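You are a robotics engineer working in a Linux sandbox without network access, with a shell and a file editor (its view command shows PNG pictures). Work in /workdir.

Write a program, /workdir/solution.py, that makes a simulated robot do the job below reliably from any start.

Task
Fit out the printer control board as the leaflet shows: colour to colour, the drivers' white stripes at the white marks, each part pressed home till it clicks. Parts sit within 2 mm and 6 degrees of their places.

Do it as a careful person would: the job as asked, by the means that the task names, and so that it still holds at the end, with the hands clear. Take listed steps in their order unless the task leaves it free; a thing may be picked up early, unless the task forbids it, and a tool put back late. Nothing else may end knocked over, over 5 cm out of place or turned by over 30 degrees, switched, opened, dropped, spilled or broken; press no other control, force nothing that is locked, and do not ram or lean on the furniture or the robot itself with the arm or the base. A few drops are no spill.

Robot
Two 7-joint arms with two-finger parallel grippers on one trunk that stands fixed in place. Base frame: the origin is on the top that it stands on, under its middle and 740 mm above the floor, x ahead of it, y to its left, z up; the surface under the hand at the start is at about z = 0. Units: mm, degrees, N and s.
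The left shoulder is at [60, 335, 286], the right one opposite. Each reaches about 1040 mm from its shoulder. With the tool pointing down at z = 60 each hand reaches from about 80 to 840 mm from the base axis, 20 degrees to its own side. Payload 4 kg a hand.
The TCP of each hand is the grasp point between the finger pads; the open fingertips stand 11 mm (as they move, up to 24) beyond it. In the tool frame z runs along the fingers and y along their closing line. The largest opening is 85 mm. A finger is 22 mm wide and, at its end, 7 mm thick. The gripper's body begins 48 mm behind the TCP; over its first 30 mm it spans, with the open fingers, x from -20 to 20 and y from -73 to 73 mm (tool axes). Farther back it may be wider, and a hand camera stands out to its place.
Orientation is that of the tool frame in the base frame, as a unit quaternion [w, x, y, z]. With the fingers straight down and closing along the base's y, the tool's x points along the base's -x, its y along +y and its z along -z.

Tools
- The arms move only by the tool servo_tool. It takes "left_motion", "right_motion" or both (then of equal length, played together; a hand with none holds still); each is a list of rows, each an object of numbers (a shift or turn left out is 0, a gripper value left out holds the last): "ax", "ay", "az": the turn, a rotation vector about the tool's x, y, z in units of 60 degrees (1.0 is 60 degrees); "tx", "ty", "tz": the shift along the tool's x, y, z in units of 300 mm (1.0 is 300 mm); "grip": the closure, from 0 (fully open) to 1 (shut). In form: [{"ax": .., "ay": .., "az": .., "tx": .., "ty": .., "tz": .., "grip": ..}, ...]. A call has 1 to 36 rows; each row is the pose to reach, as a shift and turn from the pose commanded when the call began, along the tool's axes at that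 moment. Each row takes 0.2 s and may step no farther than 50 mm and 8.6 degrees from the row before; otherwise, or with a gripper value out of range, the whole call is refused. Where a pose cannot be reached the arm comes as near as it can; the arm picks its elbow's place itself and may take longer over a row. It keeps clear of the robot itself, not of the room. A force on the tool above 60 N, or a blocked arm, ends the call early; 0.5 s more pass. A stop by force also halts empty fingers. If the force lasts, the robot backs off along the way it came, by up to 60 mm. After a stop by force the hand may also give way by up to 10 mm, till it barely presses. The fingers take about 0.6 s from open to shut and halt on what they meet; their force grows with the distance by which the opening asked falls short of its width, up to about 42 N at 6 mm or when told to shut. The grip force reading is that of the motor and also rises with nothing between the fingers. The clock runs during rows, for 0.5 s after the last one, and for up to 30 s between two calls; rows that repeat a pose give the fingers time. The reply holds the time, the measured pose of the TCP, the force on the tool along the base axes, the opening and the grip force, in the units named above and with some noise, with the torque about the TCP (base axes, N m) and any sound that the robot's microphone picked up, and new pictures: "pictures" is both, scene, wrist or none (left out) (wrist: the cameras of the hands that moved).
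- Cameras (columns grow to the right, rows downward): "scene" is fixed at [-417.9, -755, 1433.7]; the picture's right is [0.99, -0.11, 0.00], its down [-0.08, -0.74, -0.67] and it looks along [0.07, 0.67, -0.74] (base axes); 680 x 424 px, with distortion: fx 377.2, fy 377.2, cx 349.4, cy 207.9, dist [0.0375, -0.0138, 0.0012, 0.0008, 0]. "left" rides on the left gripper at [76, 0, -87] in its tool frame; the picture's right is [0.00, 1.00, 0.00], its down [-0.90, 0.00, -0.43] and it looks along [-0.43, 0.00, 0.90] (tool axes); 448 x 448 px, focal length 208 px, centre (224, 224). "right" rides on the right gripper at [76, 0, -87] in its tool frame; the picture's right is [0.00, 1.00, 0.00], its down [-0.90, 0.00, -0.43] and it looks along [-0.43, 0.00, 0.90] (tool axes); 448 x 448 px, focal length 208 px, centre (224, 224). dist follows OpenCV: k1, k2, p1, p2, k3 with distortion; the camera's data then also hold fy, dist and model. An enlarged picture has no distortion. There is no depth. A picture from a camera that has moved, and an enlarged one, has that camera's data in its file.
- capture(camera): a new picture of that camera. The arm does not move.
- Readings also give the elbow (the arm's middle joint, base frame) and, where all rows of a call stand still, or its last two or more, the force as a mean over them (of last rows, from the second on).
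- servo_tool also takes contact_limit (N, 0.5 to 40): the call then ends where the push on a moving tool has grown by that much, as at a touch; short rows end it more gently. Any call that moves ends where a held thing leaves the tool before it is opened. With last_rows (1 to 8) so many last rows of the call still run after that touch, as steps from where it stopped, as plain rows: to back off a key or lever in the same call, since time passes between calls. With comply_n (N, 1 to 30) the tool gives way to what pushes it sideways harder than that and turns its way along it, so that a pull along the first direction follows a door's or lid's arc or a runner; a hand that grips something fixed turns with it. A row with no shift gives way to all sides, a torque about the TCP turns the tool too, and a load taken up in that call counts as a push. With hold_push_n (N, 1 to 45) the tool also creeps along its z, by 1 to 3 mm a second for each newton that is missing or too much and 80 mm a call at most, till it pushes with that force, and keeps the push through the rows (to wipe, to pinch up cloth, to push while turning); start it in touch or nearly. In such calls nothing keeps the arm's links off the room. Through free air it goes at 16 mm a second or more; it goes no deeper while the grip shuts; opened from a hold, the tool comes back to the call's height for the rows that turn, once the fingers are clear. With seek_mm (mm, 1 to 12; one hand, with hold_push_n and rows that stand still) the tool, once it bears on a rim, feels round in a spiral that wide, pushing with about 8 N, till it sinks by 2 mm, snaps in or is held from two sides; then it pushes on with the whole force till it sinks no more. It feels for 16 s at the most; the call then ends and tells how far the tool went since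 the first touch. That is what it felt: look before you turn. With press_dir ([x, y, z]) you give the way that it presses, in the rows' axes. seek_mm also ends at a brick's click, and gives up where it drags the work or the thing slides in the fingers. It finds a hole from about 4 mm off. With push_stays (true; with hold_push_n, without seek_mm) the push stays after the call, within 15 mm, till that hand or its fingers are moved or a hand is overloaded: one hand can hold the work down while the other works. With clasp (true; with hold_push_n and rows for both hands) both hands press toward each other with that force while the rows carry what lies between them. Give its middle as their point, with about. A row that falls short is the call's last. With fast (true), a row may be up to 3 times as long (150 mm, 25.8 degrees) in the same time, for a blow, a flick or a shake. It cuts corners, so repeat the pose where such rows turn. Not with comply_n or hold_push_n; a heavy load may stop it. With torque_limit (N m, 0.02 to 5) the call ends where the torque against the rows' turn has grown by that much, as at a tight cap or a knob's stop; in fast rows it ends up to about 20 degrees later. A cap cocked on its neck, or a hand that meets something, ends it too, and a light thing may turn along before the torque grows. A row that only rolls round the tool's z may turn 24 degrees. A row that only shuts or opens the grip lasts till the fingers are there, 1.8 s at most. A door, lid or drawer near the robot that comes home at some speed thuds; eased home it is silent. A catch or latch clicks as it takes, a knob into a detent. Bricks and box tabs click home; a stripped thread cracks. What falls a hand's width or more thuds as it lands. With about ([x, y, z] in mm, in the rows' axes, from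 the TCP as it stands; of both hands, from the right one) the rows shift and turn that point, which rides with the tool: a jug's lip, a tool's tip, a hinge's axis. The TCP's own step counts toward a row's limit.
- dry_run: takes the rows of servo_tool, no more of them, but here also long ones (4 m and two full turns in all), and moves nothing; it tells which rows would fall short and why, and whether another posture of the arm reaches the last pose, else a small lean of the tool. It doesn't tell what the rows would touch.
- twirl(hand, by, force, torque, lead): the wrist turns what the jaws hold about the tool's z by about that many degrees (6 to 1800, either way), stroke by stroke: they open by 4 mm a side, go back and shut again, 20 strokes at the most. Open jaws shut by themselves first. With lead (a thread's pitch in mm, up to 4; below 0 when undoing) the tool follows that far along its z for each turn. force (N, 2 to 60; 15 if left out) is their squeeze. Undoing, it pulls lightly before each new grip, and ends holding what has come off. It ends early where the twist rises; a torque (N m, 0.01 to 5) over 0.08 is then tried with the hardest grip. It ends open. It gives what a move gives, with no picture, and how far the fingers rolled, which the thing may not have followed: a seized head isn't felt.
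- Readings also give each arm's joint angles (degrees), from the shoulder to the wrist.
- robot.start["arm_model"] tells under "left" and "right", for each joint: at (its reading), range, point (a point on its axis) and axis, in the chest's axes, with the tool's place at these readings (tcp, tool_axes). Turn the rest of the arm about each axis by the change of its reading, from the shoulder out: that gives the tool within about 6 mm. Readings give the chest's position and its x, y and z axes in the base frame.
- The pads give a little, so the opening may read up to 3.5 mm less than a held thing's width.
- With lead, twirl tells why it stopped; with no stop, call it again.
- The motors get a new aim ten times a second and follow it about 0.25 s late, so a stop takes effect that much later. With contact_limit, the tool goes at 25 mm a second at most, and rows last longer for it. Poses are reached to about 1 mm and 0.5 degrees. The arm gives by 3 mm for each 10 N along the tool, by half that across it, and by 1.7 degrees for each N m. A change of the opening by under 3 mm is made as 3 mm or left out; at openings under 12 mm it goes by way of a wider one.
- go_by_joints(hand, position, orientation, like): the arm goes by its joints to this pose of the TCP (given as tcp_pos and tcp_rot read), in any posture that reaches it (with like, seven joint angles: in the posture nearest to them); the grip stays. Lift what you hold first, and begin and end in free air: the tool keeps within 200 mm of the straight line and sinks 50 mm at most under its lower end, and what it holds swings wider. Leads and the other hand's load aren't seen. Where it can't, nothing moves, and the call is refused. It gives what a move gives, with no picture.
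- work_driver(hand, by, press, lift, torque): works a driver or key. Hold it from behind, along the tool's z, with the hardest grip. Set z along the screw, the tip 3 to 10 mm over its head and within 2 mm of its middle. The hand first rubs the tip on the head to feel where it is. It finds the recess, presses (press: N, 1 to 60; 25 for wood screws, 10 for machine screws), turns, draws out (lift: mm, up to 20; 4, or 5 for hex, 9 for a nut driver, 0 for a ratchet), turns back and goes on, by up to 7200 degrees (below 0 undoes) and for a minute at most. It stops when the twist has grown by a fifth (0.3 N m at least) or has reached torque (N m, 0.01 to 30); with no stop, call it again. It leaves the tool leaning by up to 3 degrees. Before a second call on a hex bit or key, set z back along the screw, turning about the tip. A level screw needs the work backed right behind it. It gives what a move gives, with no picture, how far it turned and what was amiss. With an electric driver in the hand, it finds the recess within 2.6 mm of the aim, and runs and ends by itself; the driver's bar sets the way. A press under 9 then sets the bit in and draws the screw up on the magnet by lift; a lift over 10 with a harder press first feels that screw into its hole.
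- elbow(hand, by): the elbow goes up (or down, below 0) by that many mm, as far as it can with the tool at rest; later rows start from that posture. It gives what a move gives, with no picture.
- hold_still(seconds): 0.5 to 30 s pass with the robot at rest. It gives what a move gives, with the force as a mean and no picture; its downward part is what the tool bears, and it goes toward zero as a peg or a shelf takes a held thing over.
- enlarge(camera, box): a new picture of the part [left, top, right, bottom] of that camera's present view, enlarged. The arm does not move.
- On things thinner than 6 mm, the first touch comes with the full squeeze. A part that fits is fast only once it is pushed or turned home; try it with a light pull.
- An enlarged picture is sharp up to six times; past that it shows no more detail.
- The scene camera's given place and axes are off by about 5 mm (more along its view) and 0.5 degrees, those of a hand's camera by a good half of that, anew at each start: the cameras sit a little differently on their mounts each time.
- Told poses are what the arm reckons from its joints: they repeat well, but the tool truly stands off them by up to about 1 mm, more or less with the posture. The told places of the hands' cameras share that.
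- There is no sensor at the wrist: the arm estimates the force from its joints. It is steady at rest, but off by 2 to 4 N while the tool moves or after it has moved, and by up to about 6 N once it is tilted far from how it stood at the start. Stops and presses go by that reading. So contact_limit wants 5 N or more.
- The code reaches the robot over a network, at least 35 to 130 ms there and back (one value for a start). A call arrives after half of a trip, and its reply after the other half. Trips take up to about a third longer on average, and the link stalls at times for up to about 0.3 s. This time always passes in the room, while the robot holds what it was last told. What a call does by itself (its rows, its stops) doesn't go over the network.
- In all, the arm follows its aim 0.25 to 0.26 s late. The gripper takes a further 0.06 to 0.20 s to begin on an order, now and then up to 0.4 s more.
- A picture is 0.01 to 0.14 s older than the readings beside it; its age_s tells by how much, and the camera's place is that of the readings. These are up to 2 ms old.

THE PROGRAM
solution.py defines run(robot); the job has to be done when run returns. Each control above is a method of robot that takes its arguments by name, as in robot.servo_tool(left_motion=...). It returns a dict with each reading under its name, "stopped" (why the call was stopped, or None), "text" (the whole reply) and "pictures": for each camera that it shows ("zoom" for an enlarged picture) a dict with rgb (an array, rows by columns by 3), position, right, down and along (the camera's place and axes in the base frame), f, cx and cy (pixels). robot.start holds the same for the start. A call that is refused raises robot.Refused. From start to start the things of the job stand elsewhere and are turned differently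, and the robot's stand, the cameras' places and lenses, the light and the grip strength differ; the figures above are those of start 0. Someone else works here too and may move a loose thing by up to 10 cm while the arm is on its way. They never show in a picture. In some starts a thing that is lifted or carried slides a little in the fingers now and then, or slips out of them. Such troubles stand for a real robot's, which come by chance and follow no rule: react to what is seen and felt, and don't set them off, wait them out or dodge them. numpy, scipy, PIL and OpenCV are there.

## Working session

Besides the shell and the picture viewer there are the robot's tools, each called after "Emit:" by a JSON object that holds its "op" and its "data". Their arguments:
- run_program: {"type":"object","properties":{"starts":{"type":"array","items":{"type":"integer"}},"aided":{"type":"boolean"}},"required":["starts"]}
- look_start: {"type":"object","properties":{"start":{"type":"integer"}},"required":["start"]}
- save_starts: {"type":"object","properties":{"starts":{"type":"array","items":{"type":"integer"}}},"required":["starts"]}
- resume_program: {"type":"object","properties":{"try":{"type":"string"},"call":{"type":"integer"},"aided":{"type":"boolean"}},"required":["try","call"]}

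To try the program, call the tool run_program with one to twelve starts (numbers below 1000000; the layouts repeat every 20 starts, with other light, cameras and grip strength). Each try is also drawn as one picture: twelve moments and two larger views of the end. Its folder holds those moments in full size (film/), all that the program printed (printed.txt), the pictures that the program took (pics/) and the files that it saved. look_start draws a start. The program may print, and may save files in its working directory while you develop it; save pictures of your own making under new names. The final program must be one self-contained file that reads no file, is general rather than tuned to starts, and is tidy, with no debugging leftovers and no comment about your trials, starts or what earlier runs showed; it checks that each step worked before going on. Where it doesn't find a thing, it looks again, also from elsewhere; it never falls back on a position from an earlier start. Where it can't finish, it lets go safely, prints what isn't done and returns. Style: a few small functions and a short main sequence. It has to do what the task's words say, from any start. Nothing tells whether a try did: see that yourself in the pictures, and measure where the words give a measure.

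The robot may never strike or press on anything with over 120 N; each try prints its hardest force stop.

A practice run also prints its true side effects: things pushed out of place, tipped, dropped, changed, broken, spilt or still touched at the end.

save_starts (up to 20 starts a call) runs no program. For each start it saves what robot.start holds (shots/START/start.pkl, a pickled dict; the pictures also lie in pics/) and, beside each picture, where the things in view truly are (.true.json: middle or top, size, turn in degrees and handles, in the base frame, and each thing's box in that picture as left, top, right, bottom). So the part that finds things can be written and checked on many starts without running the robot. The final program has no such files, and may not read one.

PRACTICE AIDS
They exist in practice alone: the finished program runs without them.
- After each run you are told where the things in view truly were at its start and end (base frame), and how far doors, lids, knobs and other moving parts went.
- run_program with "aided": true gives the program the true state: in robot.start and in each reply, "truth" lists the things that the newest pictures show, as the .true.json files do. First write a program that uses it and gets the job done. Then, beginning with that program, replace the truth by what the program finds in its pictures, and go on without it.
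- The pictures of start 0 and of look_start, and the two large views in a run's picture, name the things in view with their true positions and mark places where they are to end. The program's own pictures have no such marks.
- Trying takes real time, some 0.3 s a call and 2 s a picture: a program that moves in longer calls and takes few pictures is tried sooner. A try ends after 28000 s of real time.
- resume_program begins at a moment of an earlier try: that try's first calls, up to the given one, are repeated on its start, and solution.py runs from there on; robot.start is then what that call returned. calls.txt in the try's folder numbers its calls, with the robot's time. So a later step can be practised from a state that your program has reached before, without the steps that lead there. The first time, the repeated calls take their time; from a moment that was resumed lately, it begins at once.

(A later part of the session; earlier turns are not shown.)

Emit:
{"op": "run_program", "data": {"starts": [0,2,3,4,5,7,9,13], "aided": true}}

```text
start 0: the program crashed; ended at 54 s after 37 calls; force stops 0; side effects: none; picture: runs/019_start0/film.png
truly, at the start (base frame, mm): printer control board middle [289.0, -72.0, 25.0], turned -89.0 degrees; red stepper driver middle [233.0, 198.0, 13.0], turned -89.0 degrees; green stepper driver middle [235.0, 118.0, 13.0], turned -89.0 degrees; blue stepper driver middle [283.0, 199.0, 13.0], turned -89.0 degrees; yellow stepper driver middle [285.0, 119.0, 13.0], turned -89.0 degrees; red heat sink middle [326.0, 234.0, 14.0], turned 29.0 degrees; green heat sink middle [340.0, 107.0, 14.0], turned 40.0 degrees; blue heat sink middle [403.0, 154.0, 14.0], turned -173.0 degrees; yellow heat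 sink middle [388.0, 122.0, 14.0], turned -89.0 degrees; red fuse middle [275.0, -304.0, 11.0], turned -28.0 degrees; blue fuse middle [236.0, -335.0, 11.0], turned -109.0 degrees; green terminal block middle [270.0, -229.0, 15.0], turned -47.0 degrees; orange terminal block middle [303.0, -211.0, 15.0], turned 80.0 degrees; radio module middle [305.0, -363.0, 15.0], turned -108.0 degrees; fan bridge middle [368.0, -295.0, 14.0], turned -90.0 degrees; fuse parts board middle [308.0, -295.0, 8.0], turned -90.0 degrees
truly, at the end (base frame, mm): printer control board middle [289.0, -72.0, 25.0], turned -89.0 degrees; red stepper driver middle [233.0, 198.0, 13.0], turned -89.0 degrees; green stepper driver middle [235.0, 118.0, 13.0], turned -89.0 degrees; blue stepper driver middle [283.0, 199.0, 13.0], turned -89.0 degrees; yellow stepper driver middle [285.0, 119.0, 13.0], turned -89.0 degrees; red heat sink middle [326.0, 234.0, 14.0], turned 29.0 degrees; green heat sink middle [340.0, 107.0, 14.0], turned 40.0 degrees; blue heat sink middle [403.0, 154.0, 14.0], turned -173.0 degrees; yellow heat sink middle [388.0, 122.0, 14.0], turned -89.0 degrees; red fuse middle [275.0, -304.0, 11.0], turned -28.0 degrees; blue fuse middle [236.0, -335.0, 11.0], turned -109.0 degrees; green terminal block middle [270.0, -229.0, 15.0], turned -47.0 degrees; orange terminal block middle [303.0, -211.0, 15.0], turned 80.0 degrees; radio module middle [305.0, -363.0, 15.0], turned -108.0 degrees; fan bridge middle [368.0, -295.0, 14.0], turned -90.0 degrees; teal t-shirt middle [225.0, 477.0, 44.0], its own corners (two of the hem, then the upper outer ends) [[234.0, 383.0, 4.0], [206.0, 487.0, 2.0], [354.0, 396.0, 12.0], [166.0, 408.0, 1.0]], the middle of its top edge [258.0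, 587.0, 5.0], 12% lying open
setbacks 0 refused 0 snaps 0 gave up 0 END t 54.0 real 77
Traceback (most recent call last):
  File "solution.py", line 1786, in run
    try: _run3(robot)
         ~~~~~^^^^^^^
  File "solution.py", line 1744, in run
    try: _run(robot)
         ~~~~^^^^^^^
  File "solution.py", line 1643, in run
    survey(bench)
    ~~~~~~^^^^^^^
  File "solution.py", line 1253, in survey
    views = [view for arm in bench.arms for view in persist(bench, 4, calibrate, arm)]
                                                    ~~~~~~~^^^^^^^^^^^^^^^^^^^^^^^^^^
  File "solution.py", line 1634, in persist
    return step(bench, *arguments)
  File "solution.py", line 1207, in calibrate
    bench.go_look(arm, centre, distance, (-15, 0, 15), bench.looked[-3:])
    ~~~~~~~~~~~~~^^^^^^^^^^^^^^^^^^^^^^^^^^^^^^^^^^^^^^^^^^^^^^^^^^^^^^^^
  File "solution.py", line 1111, in go_look
    if arm.reaches(T):
       ~~~~~~~~~~~^^^
  File "solution.py", line 830, in reaches
    why = self.shortfall([T])
  File "solution.py", line 827, in shortfall
    return self.robot.dry_run(**{self.side + "_motion": self.rows(poses[:36])}).get(self.side + " hand would fall short")
           ~~~~~~~~~~~~~~~~~~^^^^^^^^^^^^^^^^^^^^^^^^^^^^^^^^^^^^^^^^^^^^^^^^^^
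  File "solution.py", line 1764, in g
    t=time.time(); r=f(**a); e=s.spent.setdefault(k,[0,0]); e[0]+=1; e[1]+=time.time()-t; s.note(r); return r
                                                                                          ~~~~~~^^^
  File "solution.py", line 1758, in note
    if o and t['name']!=CUR.get('name') and (np.abs(c-o['centre']).max()>2.5 or abs(wrap(t['yaw']-o['yaw']))>4):
                                                                                         ~^^^^^^^
KeyError: 'yaw'

start 2: the program crashed; ended at 50 s after 36 calls; force stops 0; side effects: none; picture: runs/019_start2/film.png
truly, at the start (base frame, mm): printer control board middle [323.0, -173.0, 25.0], turned 32.0 degrees; red stepper driver middle [235.0, 93.0, 13.0], turned -88.0 degrees; green stepper driver middle [238.0, 13.0, 13.0], turned -88.0 degrees; blue stepper driver middle [285.0, 95.0, 13.0], turned -88.0 degrees; yellow stepper driver middle [288.0, 15.0, 13.0], turned -88.0 degrees; red heat sink middle [344.0, -8.0, 14.0], turned 62.0 degrees; green heat sink middle [352.0, 41.0, 14.0], turned -16.0 degrees; blue heat sink middle [394.0, 30.0, 14.0], turned -128.0 degrees; yellow heat sink middle [347.0, 134.0, 14.0], turned -118.0 degrees; red fuse middle [298.0, -394.0, 11.0], turned 166.0 degrees; blue fuse middle [328.0, -345.0, 11.0], turned -17.0 degrees; green terminal block middle [242.0, -323.0, 15.0], turned -7.0 degrees; orange terminal block middle [242.0, -379.0, 15.0], turned -147.0 degrees; radio module middle [290.0, -435.0, 17.0], turned -90.0 degrees; fan bridge middle [368.0, -395.0, 14.0], turned -90.0 degrees; driver parts board middle [312.0, 56.0, 8.0], turned -88.0 degrees
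truly, at the end (base frame, mm): printer control board middle [323.0, -173.0, 25.0], turned 32.0 degrees; red stepper driver middle [235.0, 93.0, 13.0], turned -88.0 degrees; green stepper driver middle [238.0, 13.0, 13.0], turned -88.0 degrees; yellow stepper driver middle [288.0, 15.0, 13.0], turned -88.0 degrees; red heat sink middle [344.0, -8.0, 14.0], turned 62.0 degrees; green heat sink middle [352.0, 41.0, 14.0], turned -16.0 degrees; red fuse middle [298.0, -394.0, 11.0], turned 166.0 degrees; blue fuse middle [328.0, -345.0, 11.0], turned -17.0 degrees; green terminal block middle [242.0, -323.0, 15.0], turned -7.0 degrees; orange terminal block middle [242.0, -379.0, 15.0], turned -147.0 degrees; radio module middle [290.0, -435.0, 17.0], turned -90.0 degrees; fan bridge middle [368.0, -395.0, 14.0], turned -90.0 degrees; teal t-shirt middle [225.0, 377.0, 44.0], its own corners (two of the hem, then the upper outer ends) [[234.0, 283.0, 4.0], [206.0, 387.0, 2.0], [354.0, 296.0, 12.0], [166.0, 308.0, 1.0]], the middle of its top edge [258.0, 487.0, 5.0], 12% lying open
setbacks 0 refused 0 snaps 0 gave up 0 END t 49.9 real 75
Traceback (most recent call last):
  File "solution.py", line 1786, in run
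    try: _run3(robot)
         ~~~~~^^^^^^^
  File "solution.py", line 1744, in run
    try: _run(robot)
         ~~~~^^^^^^^
  File "solution.py", line 1643, in run
    survey(bench)
    ~~~~~~^^^^^^^
  File "solution.py", line 1253, in survey
    views = [view for arm in bench.arms for view in persist(bench, 4, calibrate, arm)]
                                                    ~~~~~~~^^^^^^^^^^^^^^^^^^^^^^^^^^
  File "solution.py", line 1634, in persist
    return step(bench, *arguments)
  File "solution.py", line 1207, in calibrate
    bench.go_look(arm, centre, distance, (-15, 0, 15), bench.looked[-3:])
    ~~~~~~~~~~~~~^^^^^^^^^^^^^^^^^^^^^^^^^^^^^^^^^^^^^^^^^^^^^^^^^^^^^^^^
  File "solution.py", line 1111, in go_look
    if arm.reaches(T):
       ~~~~~~~~~~~^^^
  File "solution.py", line 830, in reaches
    why = self.shortfall([T])
  File "solution.py", line 827, in shortfall
    return self.robot.dry_run(**{self.side + "_motion": self.rows(poses[:36])}).get(self.side + " hand would fall short")
           ~~~~~~~~~~~~~~~~~~^^^^^^^^^^^^^^^^^^^^^^^^^^^^^^^^^^^^^^^^^^^^^^^^^^
  File "solution.py", line 1764, in g
    t=time.time(); r=f(**a); e=s.spent.setdefault(k,[0,0]); e[0]+=1; e[1]+=time.time()-t; s.note(r); return r
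                                                                                          ~~~~~~^^^
  File "solution.py", line 1758, in note
    if o and t['name']!=CUR.get('name') and (np.abs(c-o['centre']).max()>2.5 or abs(wrap(t['yaw']-o['yaw']))>4):
                                                                                         ~^^^^^^^
KeyError: 'yaw'

start 3: the program crashed; ended at 84 s after 64 calls; force stops 0; side effects: none; picture: runs/019_start3/film.png
truly, at the start (base frame, mm): printer control board middle [264.0, -210.0, 25.0], turned -92.0 degrees; red stepper driver middle [224.0, 50.0, 13.0], turned -91.0 degrees; green stepper driver middle [223.0, -30.0, 13.0], turned -91.0 degrees; blue stepper driver middle [274.0, 49.0, 13.0], turned -91.0 degrees; yellow stepper driver middle [273.0, -31.0, 13.0], turned -91.0 degrees; red heat sink middle [269.0, 83.0, 14.0], turned -136.0 degrees; green heat sink middle [324.0, 43.0, 14.0], turned 7.0 degrees; blue heat sink middle [371.0, 3.0, 14.0], turned -82.0 degrees; yellow heat sink middle [387.0, -48.0, 14.0], turned -17.0 degrees; red fuse middle [212.0, -449.0, 11.0], turned -128.0 degrees; blue fuse middle [321.0, -482.0, 11.0], turned -142.0 degrees; green terminal block middle [228.0, -341.0, 10.0], turned -179.0 degrees; orange terminal block middle [281.0, -368.0, 15.0], turned -76.0 degrees; radio module middle [290.0, -485.0, 17.0], turned -90.0 degrees; fan bridge middle [382.0, -501.0, 14.0], turned -85.0 degrees; fuse parts board middle [308.0, -445.0, 8.0], turned -90.0 degrees
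truly, at the end (base frame, mm): printer control board middle [320.0, -213.0, 25.0], turned -93.0 degrees; yellow heat sink middle [387.0, -48.0, 14.0], turned -17.0 degrees; red fuse middle [212.0, -449.0, 11.0], turned -128.0 degrees; blue fuse middle [321.0, -482.0, 11.0], turned -142.0 degrees; green terminal block middle [228.0, -341.0, 10.0], turned -179.0 degrees; orange terminal block middle [281.0, -368.0, 15.0], turned -76.0 degrees; radio module middle [290.0, -485.0, 17.0], turned -90.0 degrees; fan bridge middle [382.0, -501.0, 14.0], turned -85.0 degrees; teal t-shirt middle [225.0, 327.0, 44.0], its own corners (two of the hem, then the upper outer ends) [[234.0, 233.0, 4.0], [206.0, 337.0, 2.0], [354.0, 246.0, 12.0], [166.0, 258.0, 1.0]], the middle of its top edge [258.0, 437.0, 5.0], 12% lying open
setbacks 0 refused 0 snaps 0 gave up 0 END t 83.6 real 123
Traceback (most recent call last):
  File "solution.py", line 1786, in run
    try: _run3(robot)
         ~~~~~^^^^^^^
  File "solution.py", line 1744, in run
    try: _run(robot)
         ~~~~^^^^^^^
  File "solution.py", line 1643, in run
    survey(bench)
    ~~~~~~^^^^^^^
  File "solution.py", line 1253, in survey
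    views = [view for arm in bench.arms for view in persist(bench, 4, calibrate, arm)]
                                                    ~~~~~~~^^^^^^^^^^^^^^^^^^^^^^^^^^
  File "solution.py", line 1634, in persist
    return step(bench, *arguments)
  File "solution.py", line 1207, in calibrate
    bench.go_look(arm, centre, distance, (-15, 0, 15), bench.looked[-3:])
    ~~~~~~~~~~~~~^^^^^^^^^^^^^^^^^^^^^^^^^^^^^^^^^^^^^^^^^^^^^^^^^^^^^^^^
  File "solution.py", line 1111, in go_look
    if arm.reaches(T):
       ~~~~~~~~~~~^^^
  File "solution.py", line 830, in reaches
    why = self.shortfall([T])
  File "solution.py", line 827, in shortfall
    return self.robot.dry_run(**{self.side + "_motion": self.rows(poses[:36])}).get(self.side + " hand would fall short")
           ~~~~~~~~~~~~~~~~~~^^^^^^^^^^^^^^^^^^^^^^^^^^^^^^^^^^^^^^^^^^^^^^^^^^
  File "solution.py", line 1764, in g
    t=time.time(); r=f(**a); e=s.spent.setdefault(k,[0,0]); e[0]+=1; e[1]+=time.time()-t; s.note(r); return r
                                                                                          ~~~~~~^^^
  File "solution.py", line 1758, in note
    if o and t['name']!=CUR.get('name') and (np.abs(c-o['centre']).max()>2.5 or abs(wrap(t['yaw']-o['yaw']))>4):
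                                                                                         ~^^^^^^^
KeyError: 'yaw'

start 4: the program crashed; ended at 53 s after 37 calls; force stops 0; side effects: none; picture: runs/019_start4/film.png
truly, at the start (base frame, mm): printer control board middle [291.0, -93.0, 25.0], turned -167.0 degrees; red stepper driver middle [233.0, 195.0, 13.0], turned -90.0 degrees; green stepper driver middle [233.0, 115.0, 13.0], turned -90.0 degrees; blue stepper driver middle [283.0, 195.0, 13.0], turned -90.0 degrees; yellow stepper driver middle [283.0, 115.0, 13.0], turned -90.0 degrees; red heat sink middle [400.0, 198.0, 14.0], turned 141.0 degrees; green heat sink middle [379.0, 76.0, 14.0], turned 123.0 degrees; blue heat sink middle [406.0, 226.0, 14.0], turned -90.0 degrees; yellow heat sink middle [380.0, 158.0, 14.0], turned 122.0 degrees; red fuse middle [283.0, -219.0, 11.0], turned 93.0 degrees; blue fuse middle [323.0, -355.0, 11.0], turned 35.0 degrees; green terminal block middle [234.0, -334.0, 15.0], turned -166.0 degrees; orange terminal block middle [269.0, -290.0, 15.0], turned 17.0 degrees; radio module middle [211.0, -370.0, 15.0], turned 51.0 degrees; fan bridge middle [368.0, -295.0, 14.0], turned -90.0 degrees; control board leaflet middle [593.0, -73.0, 133.0], turned -96.0 degrees
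truly, at the end (base frame, mm): printer control board middle [291.0, -93.0, 25.0], turned -167.0 degrees; red stepper driver middle [233.0, 195.0, 13.0], turned -90.0 degrees; green stepper driver middle [233.0, 115.0, 13.0], turned -90.0 degrees; blue stepper driver middle [283.0, 195.0, 13.0], turned -90.0 degrees; yellow stepper driver middle [283.0, 115.0, 13.0], turned -90.0 degrees; red heat sink middle [400.0, 198.0, 14.0], turned 141.0 degrees; green heat sink middle [379.0, 76.0, 14.0], turned 123.0 degrees; yellow heat sink middle [380.0, 158.0, 14.0], turned 122.0 degrees; red fuse middle [283.0, -219.0, 11.0], turned 93.0 degrees; blue fuse middle [323.0, -355.0, 11.0], turned 35.0 degrees; green terminal block middle [234.0, -334.0, 15.0], turned -166.0 degrees; orange terminal block middle [269.0, -290.0, 15.0], turned 17.0 degrees; radio module middle [211.0, -370.0, 15.0], turned 51.0 degrees; fan bridge middle [368.0, -295.0, 14.0], turned -90.0 degrees; teal t-shirt middle [225.0, 477.0, 44.0], its own corners (two of the hem, then the upper outer ends) [[234.0, 383.0, 4.0], [206.0, 487.0, 2.0], [354.0, 396.0, 12.0], [166.0, 408.0, 1.0]], the middle of its top edge [258.0, 587.0, 5.0], 12% lying open
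setbacks 0 refused 0 snaps 0 gave up 0 END t 52.8 real 76
Traceback (most recent call last):
  File "solution.py", line 1786, in run
    try: _run3(robot)
         ~~~~~^^^^^^^
  File "solution.py", line 1744, in run
    try: _run(robot)
         ~~~~^^^^^^^
  File "solution.py", line 1643, in run
    survey(bench)
    ~~~~~~^^^^^^^
  File "solution.py", line 1253, in survey
    views = [view for arm in bench.arms for view in persist(bench, 4, calibrate, arm)]
                                                    ~~~~~~~^^^^^^^^^^^^^^^^^^^^^^^^^^
  File "solution.py", line 1634, in persist
    return step(bench, *arguments)
  File "solution.py", line 1207, in calibrate
    bench.go_look(arm, centre, distance, (-15, 0, 15), bench.looked[-3:])
    ~~~~~~~~~~~~~^^^^^^^^^^^^^^^^^^^^^^^^^^^^^^^^^^^^^^^^^^^^^^^^^^^^^^^^
  File "solution.py", line 1111, in go_look
    if arm.reaches(T):
       ~~~~~~~~~~~^^^
  File "solution.py", line 830, in reaches
    why = self.shortfall([T])
  File "solution.py", line 827, in shortfall
    return self.robot.dry_run(**{self.side + "_motion": self.rows(poses[:36])}).get(self.side + " hand would fall short")
           ~~~~~~~~~~~~~~~~~~^^^^^^^^^^^^^^^^^^^^^^^^^^^^^^^^^^^^^^^^^^^^^^^^^^
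  File "solution.py", line 1764, in g
    t=time.time(); r=f(**a); e=s.spent.setdefault(k,[0,0]); e[0]+=1; e[1]+=time.time()-t; s.note(r); return r
                                                                                          ~~~~~~^^^
  File "solution.py", line 1758, in note
    if o and t['name']!=CUR.get('name') and (np.abs(c-o['centre']).max()>2.5 or abs(wrap(t['yaw']-o['yaw']))>4):
                                                                                         ~^^^^^^^
KeyError: 'yaw'

start 5: the program crashed; ended at 58 s after 36 calls; force stops 0; side effects: none; picture: runs/019_start5/film.png
truly, at the start (base frame, mm): printer control board middle [291.0, 34.0, 25.0], turned -91.0 degrees; red stepper driver middle [233.0, 295.0, 13.0], turned -90.0 degrees; green stepper driver middle [233.0, 215.0, 13.0], turned -90.0 degrees; blue stepper driver middle [283.0, 295.0, 13.0], turned -90.0 degrees; yellow stepper driver middle [283.0, 215.0, 13.0], turned -90.0 degrees; red heat sink middle [405.0, 277.0, 14.0], turned -25.0 degrees; green heat sink middle [395.0, 248.0, 14.0], turned -90.0 degrees; blue heat sink middle [381.0, 330.0, 14.0], turned 57.0 degrees; yellow heat sink middle [258.0, 330.0, 14.0], turned -157.0 degrees; red fuse middle [286.0, -176.0, 11.0], turned -104.0 degrees; blue fuse middle [322.0, -172.0, 11.0], turned -119.0 degrees; green terminal block middle [255.0, -161.0, 15.0], turned -99.0 degrees; orange terminal block middle [202.0, -130.0, 15.0], turned -120.0 degrees; radio module middle [283.0, -252.0, 15.0], turned -69.0 degrees; fan bridge middle [398.0, -181.0, 14.0], turned -100.0 degrees; control board leaflet middle [576.0, 0.0, 133.0], turned -93.0 degrees
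truly, at the end (base frame, mm): printer control board middle [291.0, 34.0, 25.0], turned -91.0 degrees; green stepper driver middle [233.0, 215.0, 13.0], turned -90.0 degrees; yellow stepper driver middle [283.0, 215.0, 13.0], turned -90.0 degrees; red fuse middle [286.0, -176.0, 11.0], turned -104.0 degrees; blue fuse middle [322.0, -172.0, 11.0], turned -119.0 degrees; green terminal block middle [255.0, -161.0, 15.0], turned -99.0 degrees; orange terminal block middle [202.0, -130.0, 15.0], turned -120.0 degrees; radio module middle [283.0, -252.0, 15.0], turned -69.0 degrees; fan bridge middle [398.0, -181.0, 14.0], turned -100.0 degrees; teal t-shirt middle [225.0, 577.0, 44.0], its own corners (two of the hem, then the upper outer ends) [[234.0, 483.0, 4.0], [206.0, 587.0, 2.0], [354.0, 496.0, 12.0], [166.0, 508.0, 1.0]], the middle of its top edge [258.0, 687.0, 5.0], 12% lying open
setbacks 0 refused 0 snaps 0 gave up 0 END t 57.4 real 85
Traceback (most recent call last):
  File "solution.py", line 1786, in run
    try: _run3(robot)
         ~~~~~^^^^^^^
  File "solution.py", line 1744, in run
    try: _run(robot)
         ~~~~^^^^^^^
  File "solution.py", line 1643, in run
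    survey(bench)
    ~~~~~~^^^^^^^
  File "solution.py", line 1253, in survey
    views = [view for arm in bench.arms for view in persist(bench, 4, calibrate, arm)]
                                                    ~~~~~~~^^^^^^^^^^^^^^^^^^^^^^^^^^
  File "solution.py", line 1634, in persist
    return step(bench, *arguments)
  File "solution.py", line 1207, in calibrate
    bench.go_look(arm, centre, distance, (-15, 0, 15), bench.looked[-3:])
    ~~~~~~~~~~~~~^^^^^^^^^^^^^^^^^^^^^^^^^^^^^^^^^^^^^^^^^^^^^^^^^^^^^^^^
  File "solution.py", line 1111, in go_look
    if arm.reaches(T):
       ~~~~~~~~~~~^^^
  File "solution.py", line 830, in reaches
    why = self.shortfall([T])
  File "solution.py", line 827, in shortfall
    return self.robot.dry_run(**{self.side + "_motion": self.rows(poses[:36])}).get(self.side + " hand would fall short")
           ~~~~~~~~~~~~~~~~~~^^^^^^^^^^^^^^^^^^^^^^^^^^^^^^^^^^^^^^^^^^^^^^^^^^
  File "solution.py", line 1764, in g
    t=time.time(); r=f(**a); e=s.spent.setdefault(k,[0,0]); e[0]+=1; e[1]+=time.time()-t; s.note(r); return r
                                                                                          ~~~~~~^^^
  File "solution.py", line 1758, in note
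    if o and t['name']!=CUR.get('name') and (np.abs(c-o['centre']).max()>2.5 or abs(wrap(t['yaw']-o['yaw']))>4):
                                                                                         ~^^^^^^^
KeyError: 'yaw'

start 7: the program crashed; ended at 58 s after 37 calls; force stops 0; side effects: none; picture: runs/019_start7/film.png
truly, at the start (base frame, mm): printer control board middle [284.0, -281.0, 25.0], turned -171.0 degrees; red stepper driver middle [228.0, -4.0, 13.0], turned -87.0 degrees; green stepper driver middle [232.0, -84.0, 13.0], turned -87.0 degrees; blue stepper driver middle [277.0, -1.0, 13.0], turned -87.0 degrees; yellow stepper driver middle [282.0, -81.0, 13.0], turned -87.0 degrees; red heat sink middle [379.0, -96.0, 14.0], turned 110.0 degrees; green heat sink middle [263.0, 33.0, 14.0], turned -31.0 degrees; blue heat sink middle [342.0, -36.0, 14.0], turned -27.0 degrees; yellow heat sink middle [323.0, -86.0, 14.0], turned -99.0 degrees; red fuse middle [207.0, -491.0, 11.0], turned 156.0 degrees; blue fuse middle [238.0, -555.0, 19.0], turned -90.0 degrees; green terminal block middle [302.0, -470.0, 15.0], turned -153.0 degrees; orange terminal block middle [202.0, -440.0, 15.0], turned 162.0 degrees; radio module middle [295.0, -555.0, 15.0], turned 124.0 degrees; fan bridge middle [383.0, -571.0, 14.0], turned 89.0 degrees; fuse parts board middle [308.0, -495.0, 8.0], turned -90.0 degrees
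truly, at the end (base frame, mm): printer control board middle [284.0, -281.0, 25.0], turned -171.0 degrees; green stepper driver middle [232.0, -84.0, 13.0], turned -87.0 degrees; yellow stepper driver middle [282.0, -81.0, 13.0], turned -87.0 degrees; red heat sink middle [379.0, -96.0, 14.0], turned 110.0 degrees; red fuse middle [207.0, -491.0, 11.0], turned 156.0 degrees; blue fuse middle [238.0, -555.0, 19.0], turned -90.0 degrees; green terminal block middle [302.0, -470.0, 15.0], turned -153.0 degrees; orange terminal block middle [202.0, -440.0, 15.0], turned 162.0 degrees; radio module middle [295.0, -555.0, 15.0], turned 124.0 degrees; fan bridge middle [383.0, -571.0, 14.0], turned 89.0 degrees; teal t-shirt middle [225.0, 277.0, 44.0], its own corners (two of the hem, then the upper outer ends) [[234.0, 183.0, 4.0], [206.0, 287.0, 2.0], [354.0, 196.0, 12.0], [166.0, 208.0, 1.0]], the middle of its top edge [258.0, 387.0, 5.0], 12% lying open
setbacks 0 refused 0 snaps 0 gave up 0 END t 57.5 real 88
Traceback (most recent call last):
  File "solution.py", line 1786, in run
    try: _run3(robot)
         ~~~~~^^^^^^^
  File "solution.py", line 1744, in run
    try: _run(robot)
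         ~~~~^^^^^^^
  File "solution.py", line 1643, in run
    survey(bench)
    ~~~~~~^^^^^^^
  File "solution.py", line 1253, in survey
    views = [view for arm in bench.arms for view in persist(bench, 4, calibrate, arm)]
                                                    ~~~~~~~^^^^^^^^^^^^^^^^^^^^^^^^^^
  File "solution.py", line 1634, in persist
    return step(bench, *arguments)
  File "solution.py", line 1207, in calibrate
    bench.go_look(arm, centre, distance, (-15, 0, 15), bench.looked[-3:])
    ~~~~~~~~~~~~~^^^^^^^^^^^^^^^^^^^^^^^^^^^^^^^^^^^^^^^^^^^^^^^^^^^^^^^^
  File "solution.py", line 1111, in go_look
    if arm.reaches(T):
       ~~~~~~~~~~~^^^
  File "solution.py", line 830, in reaches
    why = self.shortfall([T])
  File "solution.py", line 827, in shortfall
    return self.robot.dry_run(**{self.side + "_motion": self.rows(poses[:36])}).get(self.side + " hand would fall short")
           ~~~~~~~~~~~~~~~~~~^^^^^^^^^^^^^^^^^^^^^^^^^^^^^^^^^^^^^^^^^^^^^^^^^^
  File "solution.py", line 1764, in g
    t=time.time(); r=f(**a); e=s.spent.setdefault(k,[0,0]); e[0]+=1; e[1]+=time.time()-t; s.note(r); return r
                                                                                          ~~~~~~^^^
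  File "solution.py", line 1758, in note
    if o and t['name']!=CUR.get('name') and (np.abs(c-o['centre']).max()>2.5 or abs(wrap(t['yaw']-o['yaw']))>4):
                                                                                         ~^^^^^^^
KeyError: 'yaw'

start 9: the program crashed; ended at 9 s after 3 calls; force stops 0; side effects: none; picture: runs/019_start9/film.png
truly, at the start (base frame, mm): printer control board middle [324.0, 48.0, 25.0], turned -166.0 degrees; blue stepper driver middle [275.0, 305.0, 13.0], turned -93.0 degrees; yellow stepper driver middle [270.0, 225.0, 13.0], turned -93.0 degrees; red heat sink middle [346.0, 277.0, 14.0], turned 121.0 degrees; green heat sink middle [384.0, 283.0, 14.0], turned -56.0 degrees; blue heat sink middle [368.0, 327.0, 14.0], turned -42.0 degrees; yellow heat sink middle [293.0, 335.0, 14.0], turned -116.0 degrees; red fuse middle [252.0, -191.0, 11.0], turned 99.0 degrees; blue fuse middle [395.0, -133.0, 11.0], turned -76.0 degrees; green terminal block middle [204.0, -160.0, 15.0], turned 31.0 degrees; orange terminal block middle [292.0, -116.0, 15.0], turned -171.0 degrees; radio module middle [290.0, -235.0, 17.0], turned -90.0 degrees; fan bridge middle [372.0, -264.0, 14.0], turned 118.0 degrees; control board leaflet middle [597.0, -17.0, 133.0], turned -82.0 degrees; driver parts board middle [298.0, 264.0, 8.0], turned -93.0 degrees; fuse parts board middle [308.0, -195.0, 8.0], turned -90.0 degrees
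truly, at the end (base frame, mm): printer control board middle [324.0, 48.0, 25.0], turned -166.0 degrees; green stepper driver middle [221.0, 228.0, 13.0], turned -93.0 degrees; blue stepper driver middle [275.0, 305.0, 13.0], turned -93.0 degrees; yellow stepper driver middle [270.0, 225.0, 13.0], turned -93.0 degrees; red heat sink middle [346.0, 277.0, 14.0], turned 121.0 degrees; green heat sink middle [384.0, 283.0, 14.0], turned -56.0 degrees; blue heat sink middle [368.0, 327.0, 14.0], turned -42.0 degrees; yellow heat sink middle [293.0, 335.0, 14.0], turned -116.0 degrees; red fuse middle [252.0, -191.0, 11.0], turned 99.0 degrees; blue fuse middle [395.0, -133.0, 11.0], turned -76.0 degrees; green terminal block middle [204.0, -160.0, 15.0], turned 31.0 degrees; orange terminal block middle [292.0, -116.0, 15.0], turned -171.0 degrees; radio module middle [290.0, -235.0, 17.0], turned -90.0 degrees; fan bridge middle [372.0, -264.0, 14.0], turned 118.0 degrees; driver parts board middle [298.0, 264.0, 8.0], turned -93.0 degrees; control board leaflet middle [597.0, -17.0, 133.0], turned -82.0 degrees
setbacks 0 refused 0 snaps 0 gave up 0 END t 9.0 real 10
Traceback (most recent call last):
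  File "solution.py", line 1786, in run
    try: _run3(robot)
         ~~~~~^^^^^^^
  File "solution.py", line 1744, in run
    try: _run(robot)
         ~~~~^^^^^^^
  File "solution.py", line 1643, in run
    survey(bench)
    ~~~~~~^^^^^^^
  File "solution.py", line 1253, in survey
    views = [view for arm in bench.arms for view in persist(bench, 4, calibrate, arm)]
                                                    ~~~~~~~^^^^^^^^^^^^^^^^^^^^^^^^^^
  File "solution.py", line 1634, in persist
    return step(bench, *arguments)
  File "solution.py", line 1207, in calibrate
    bench.go_look(arm, centre, distance, (-15, 0, 15), bench.looked[-3:])
    ~~~~~~~~~~~~~^^^^^^^^^^^^^^^^^^^^^^^^^^^^^^^^^^^^^^^^^^^^^^^^^^^^^^^^
  File "solution.py", line 1111, in go_look
    if arm.reaches(T):
       ~~~~~~~~~~~^^^
  File "solution.py", line 830, in reaches
    why = self.shortfall([T])
  File "solution.py", line 827, in shortfall
    return self.robot.dry_run(**{self.side + "_motion": self.rows(poses[:36])}).get(self.side + " hand would fall short")
           ~~~~~~~~~~~~~~~~~~^^^^^^^^^^^^^^^^^^^^^^^^^^^^^^^^^^^^^^^^^^^^^^^^^^
  File "solution.py", line 1764, in g
    t=time.time(); r=f(**a); e=s.spent.setdefault(k,[0,0]); e[0]+=1; e[1]+=time.time()-t; s.note(r); return r
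                                                                                          ~~~~~~^^^
  File "solution.py", line 1758, in note
    if o and t['name']!=CUR.get('name') and (np.abs(c-o['centre']).max()>2.5 or abs(wrap(t['yaw']-o['yaw']))>4):
                                                                                         ~^^^^^^^
KeyError: 'yaw'

start 13: the program ran to its end; ended at 1035 s after 850 calls; force stops 0; side effects: none; picture: runs/019_start13/film.png
truly, at the start (base frame, mm): printer control board middle [376.0, 244.0, 25.0], turned -135.0 degrees; red stepper driver middle [515.0, 468.0, 13.0], turned -135.0 degrees; green stepper driver middle [458.0, 412.0, 13.0], turned -135.0 degrees; blue stepper driver middle [550.0, 433.0, 13.0], turned -135.0 degrees; yellow stepper driver middle [494.0, 376.0, 13.0], turned -135.0 degrees; red heat sink middle [601.0, 427.0, 14.0], turned -20.0 degrees; green heat sink middle [629.0, 409.0, 14.0], turned 126.0 degrees; blue heat sink middle [537.0, 286.0, 14.0], turned -103.0 degrees; yellow heat sink middle [612.0, 378.0, 14.0], turned 126.0 degrees; red fuse middle [219.0, 62.0, 11.0], turned -110.0 degrees; blue fuse middle [152.0, 61.0, 11.0], turned -36.0 degrees; green terminal block middle [233.0, 156.0, 15.0], turned 71.0 degrees; orange terminal block middle [174.0, 159.0, 15.0], turned -88.0 degrees; radio module middle [180.0, 53.0, 17.0], turned -135.0 degrees; fan bridge middle [282.0, 33.0, 14.0], turned 58.0 degrees; driver parts board middle [540.0, 387.0, 8.0], turned -135.0 degrees
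truly, at the end (base frame, mm): printer control board middle [376.0, 243.0, 25.0], turned -135.0 degrees; red stepper driver middle [426.0, 253.0, 22.0], turned -135.0 degrees; green stepper driver middle [406.0, 233.0, 22.0], turned -135.0 degrees; blue stepper driver middle [386.0, 213.0, 22.0], turned -135.0 degrees; yellow stepper driver middle [366.0, 194.0, 22.0], turned -136.0 degrees; red heat sink middle [425.0, 253.0, 33.0], turned -46.0 degrees; green heat sink middle [405.0, 234.0, 33.0], turned 134.0 degrees; blue heat sink middle [385.0, 214.0, 33.0], turned 134.0 degrees; yellow heat sink middle [365.0, 195.0, 33.0], turned -45.0 degrees; red fuse middle [353.0, 261.0, 26.0], turned 45.0 degrees; blue fuse middle [334.0, 243.0, 27.0], turned -135.0 degrees; green terminal block middle [401.0, 309.0, 26.0], turned -136.0 degrees; orange terminal block middle [375.0, 284.0, 26.0], turned -135.0 degrees; radio module middle [309.0, 220.0, 24.0], turned 44.0 degrees; fan bridge middle [396.0, 223.0, 47.0], turned 45.0 degrees
setbacks 3 refused 0 snaps 17 gave up 0 END t 1035.3 real 1633
```

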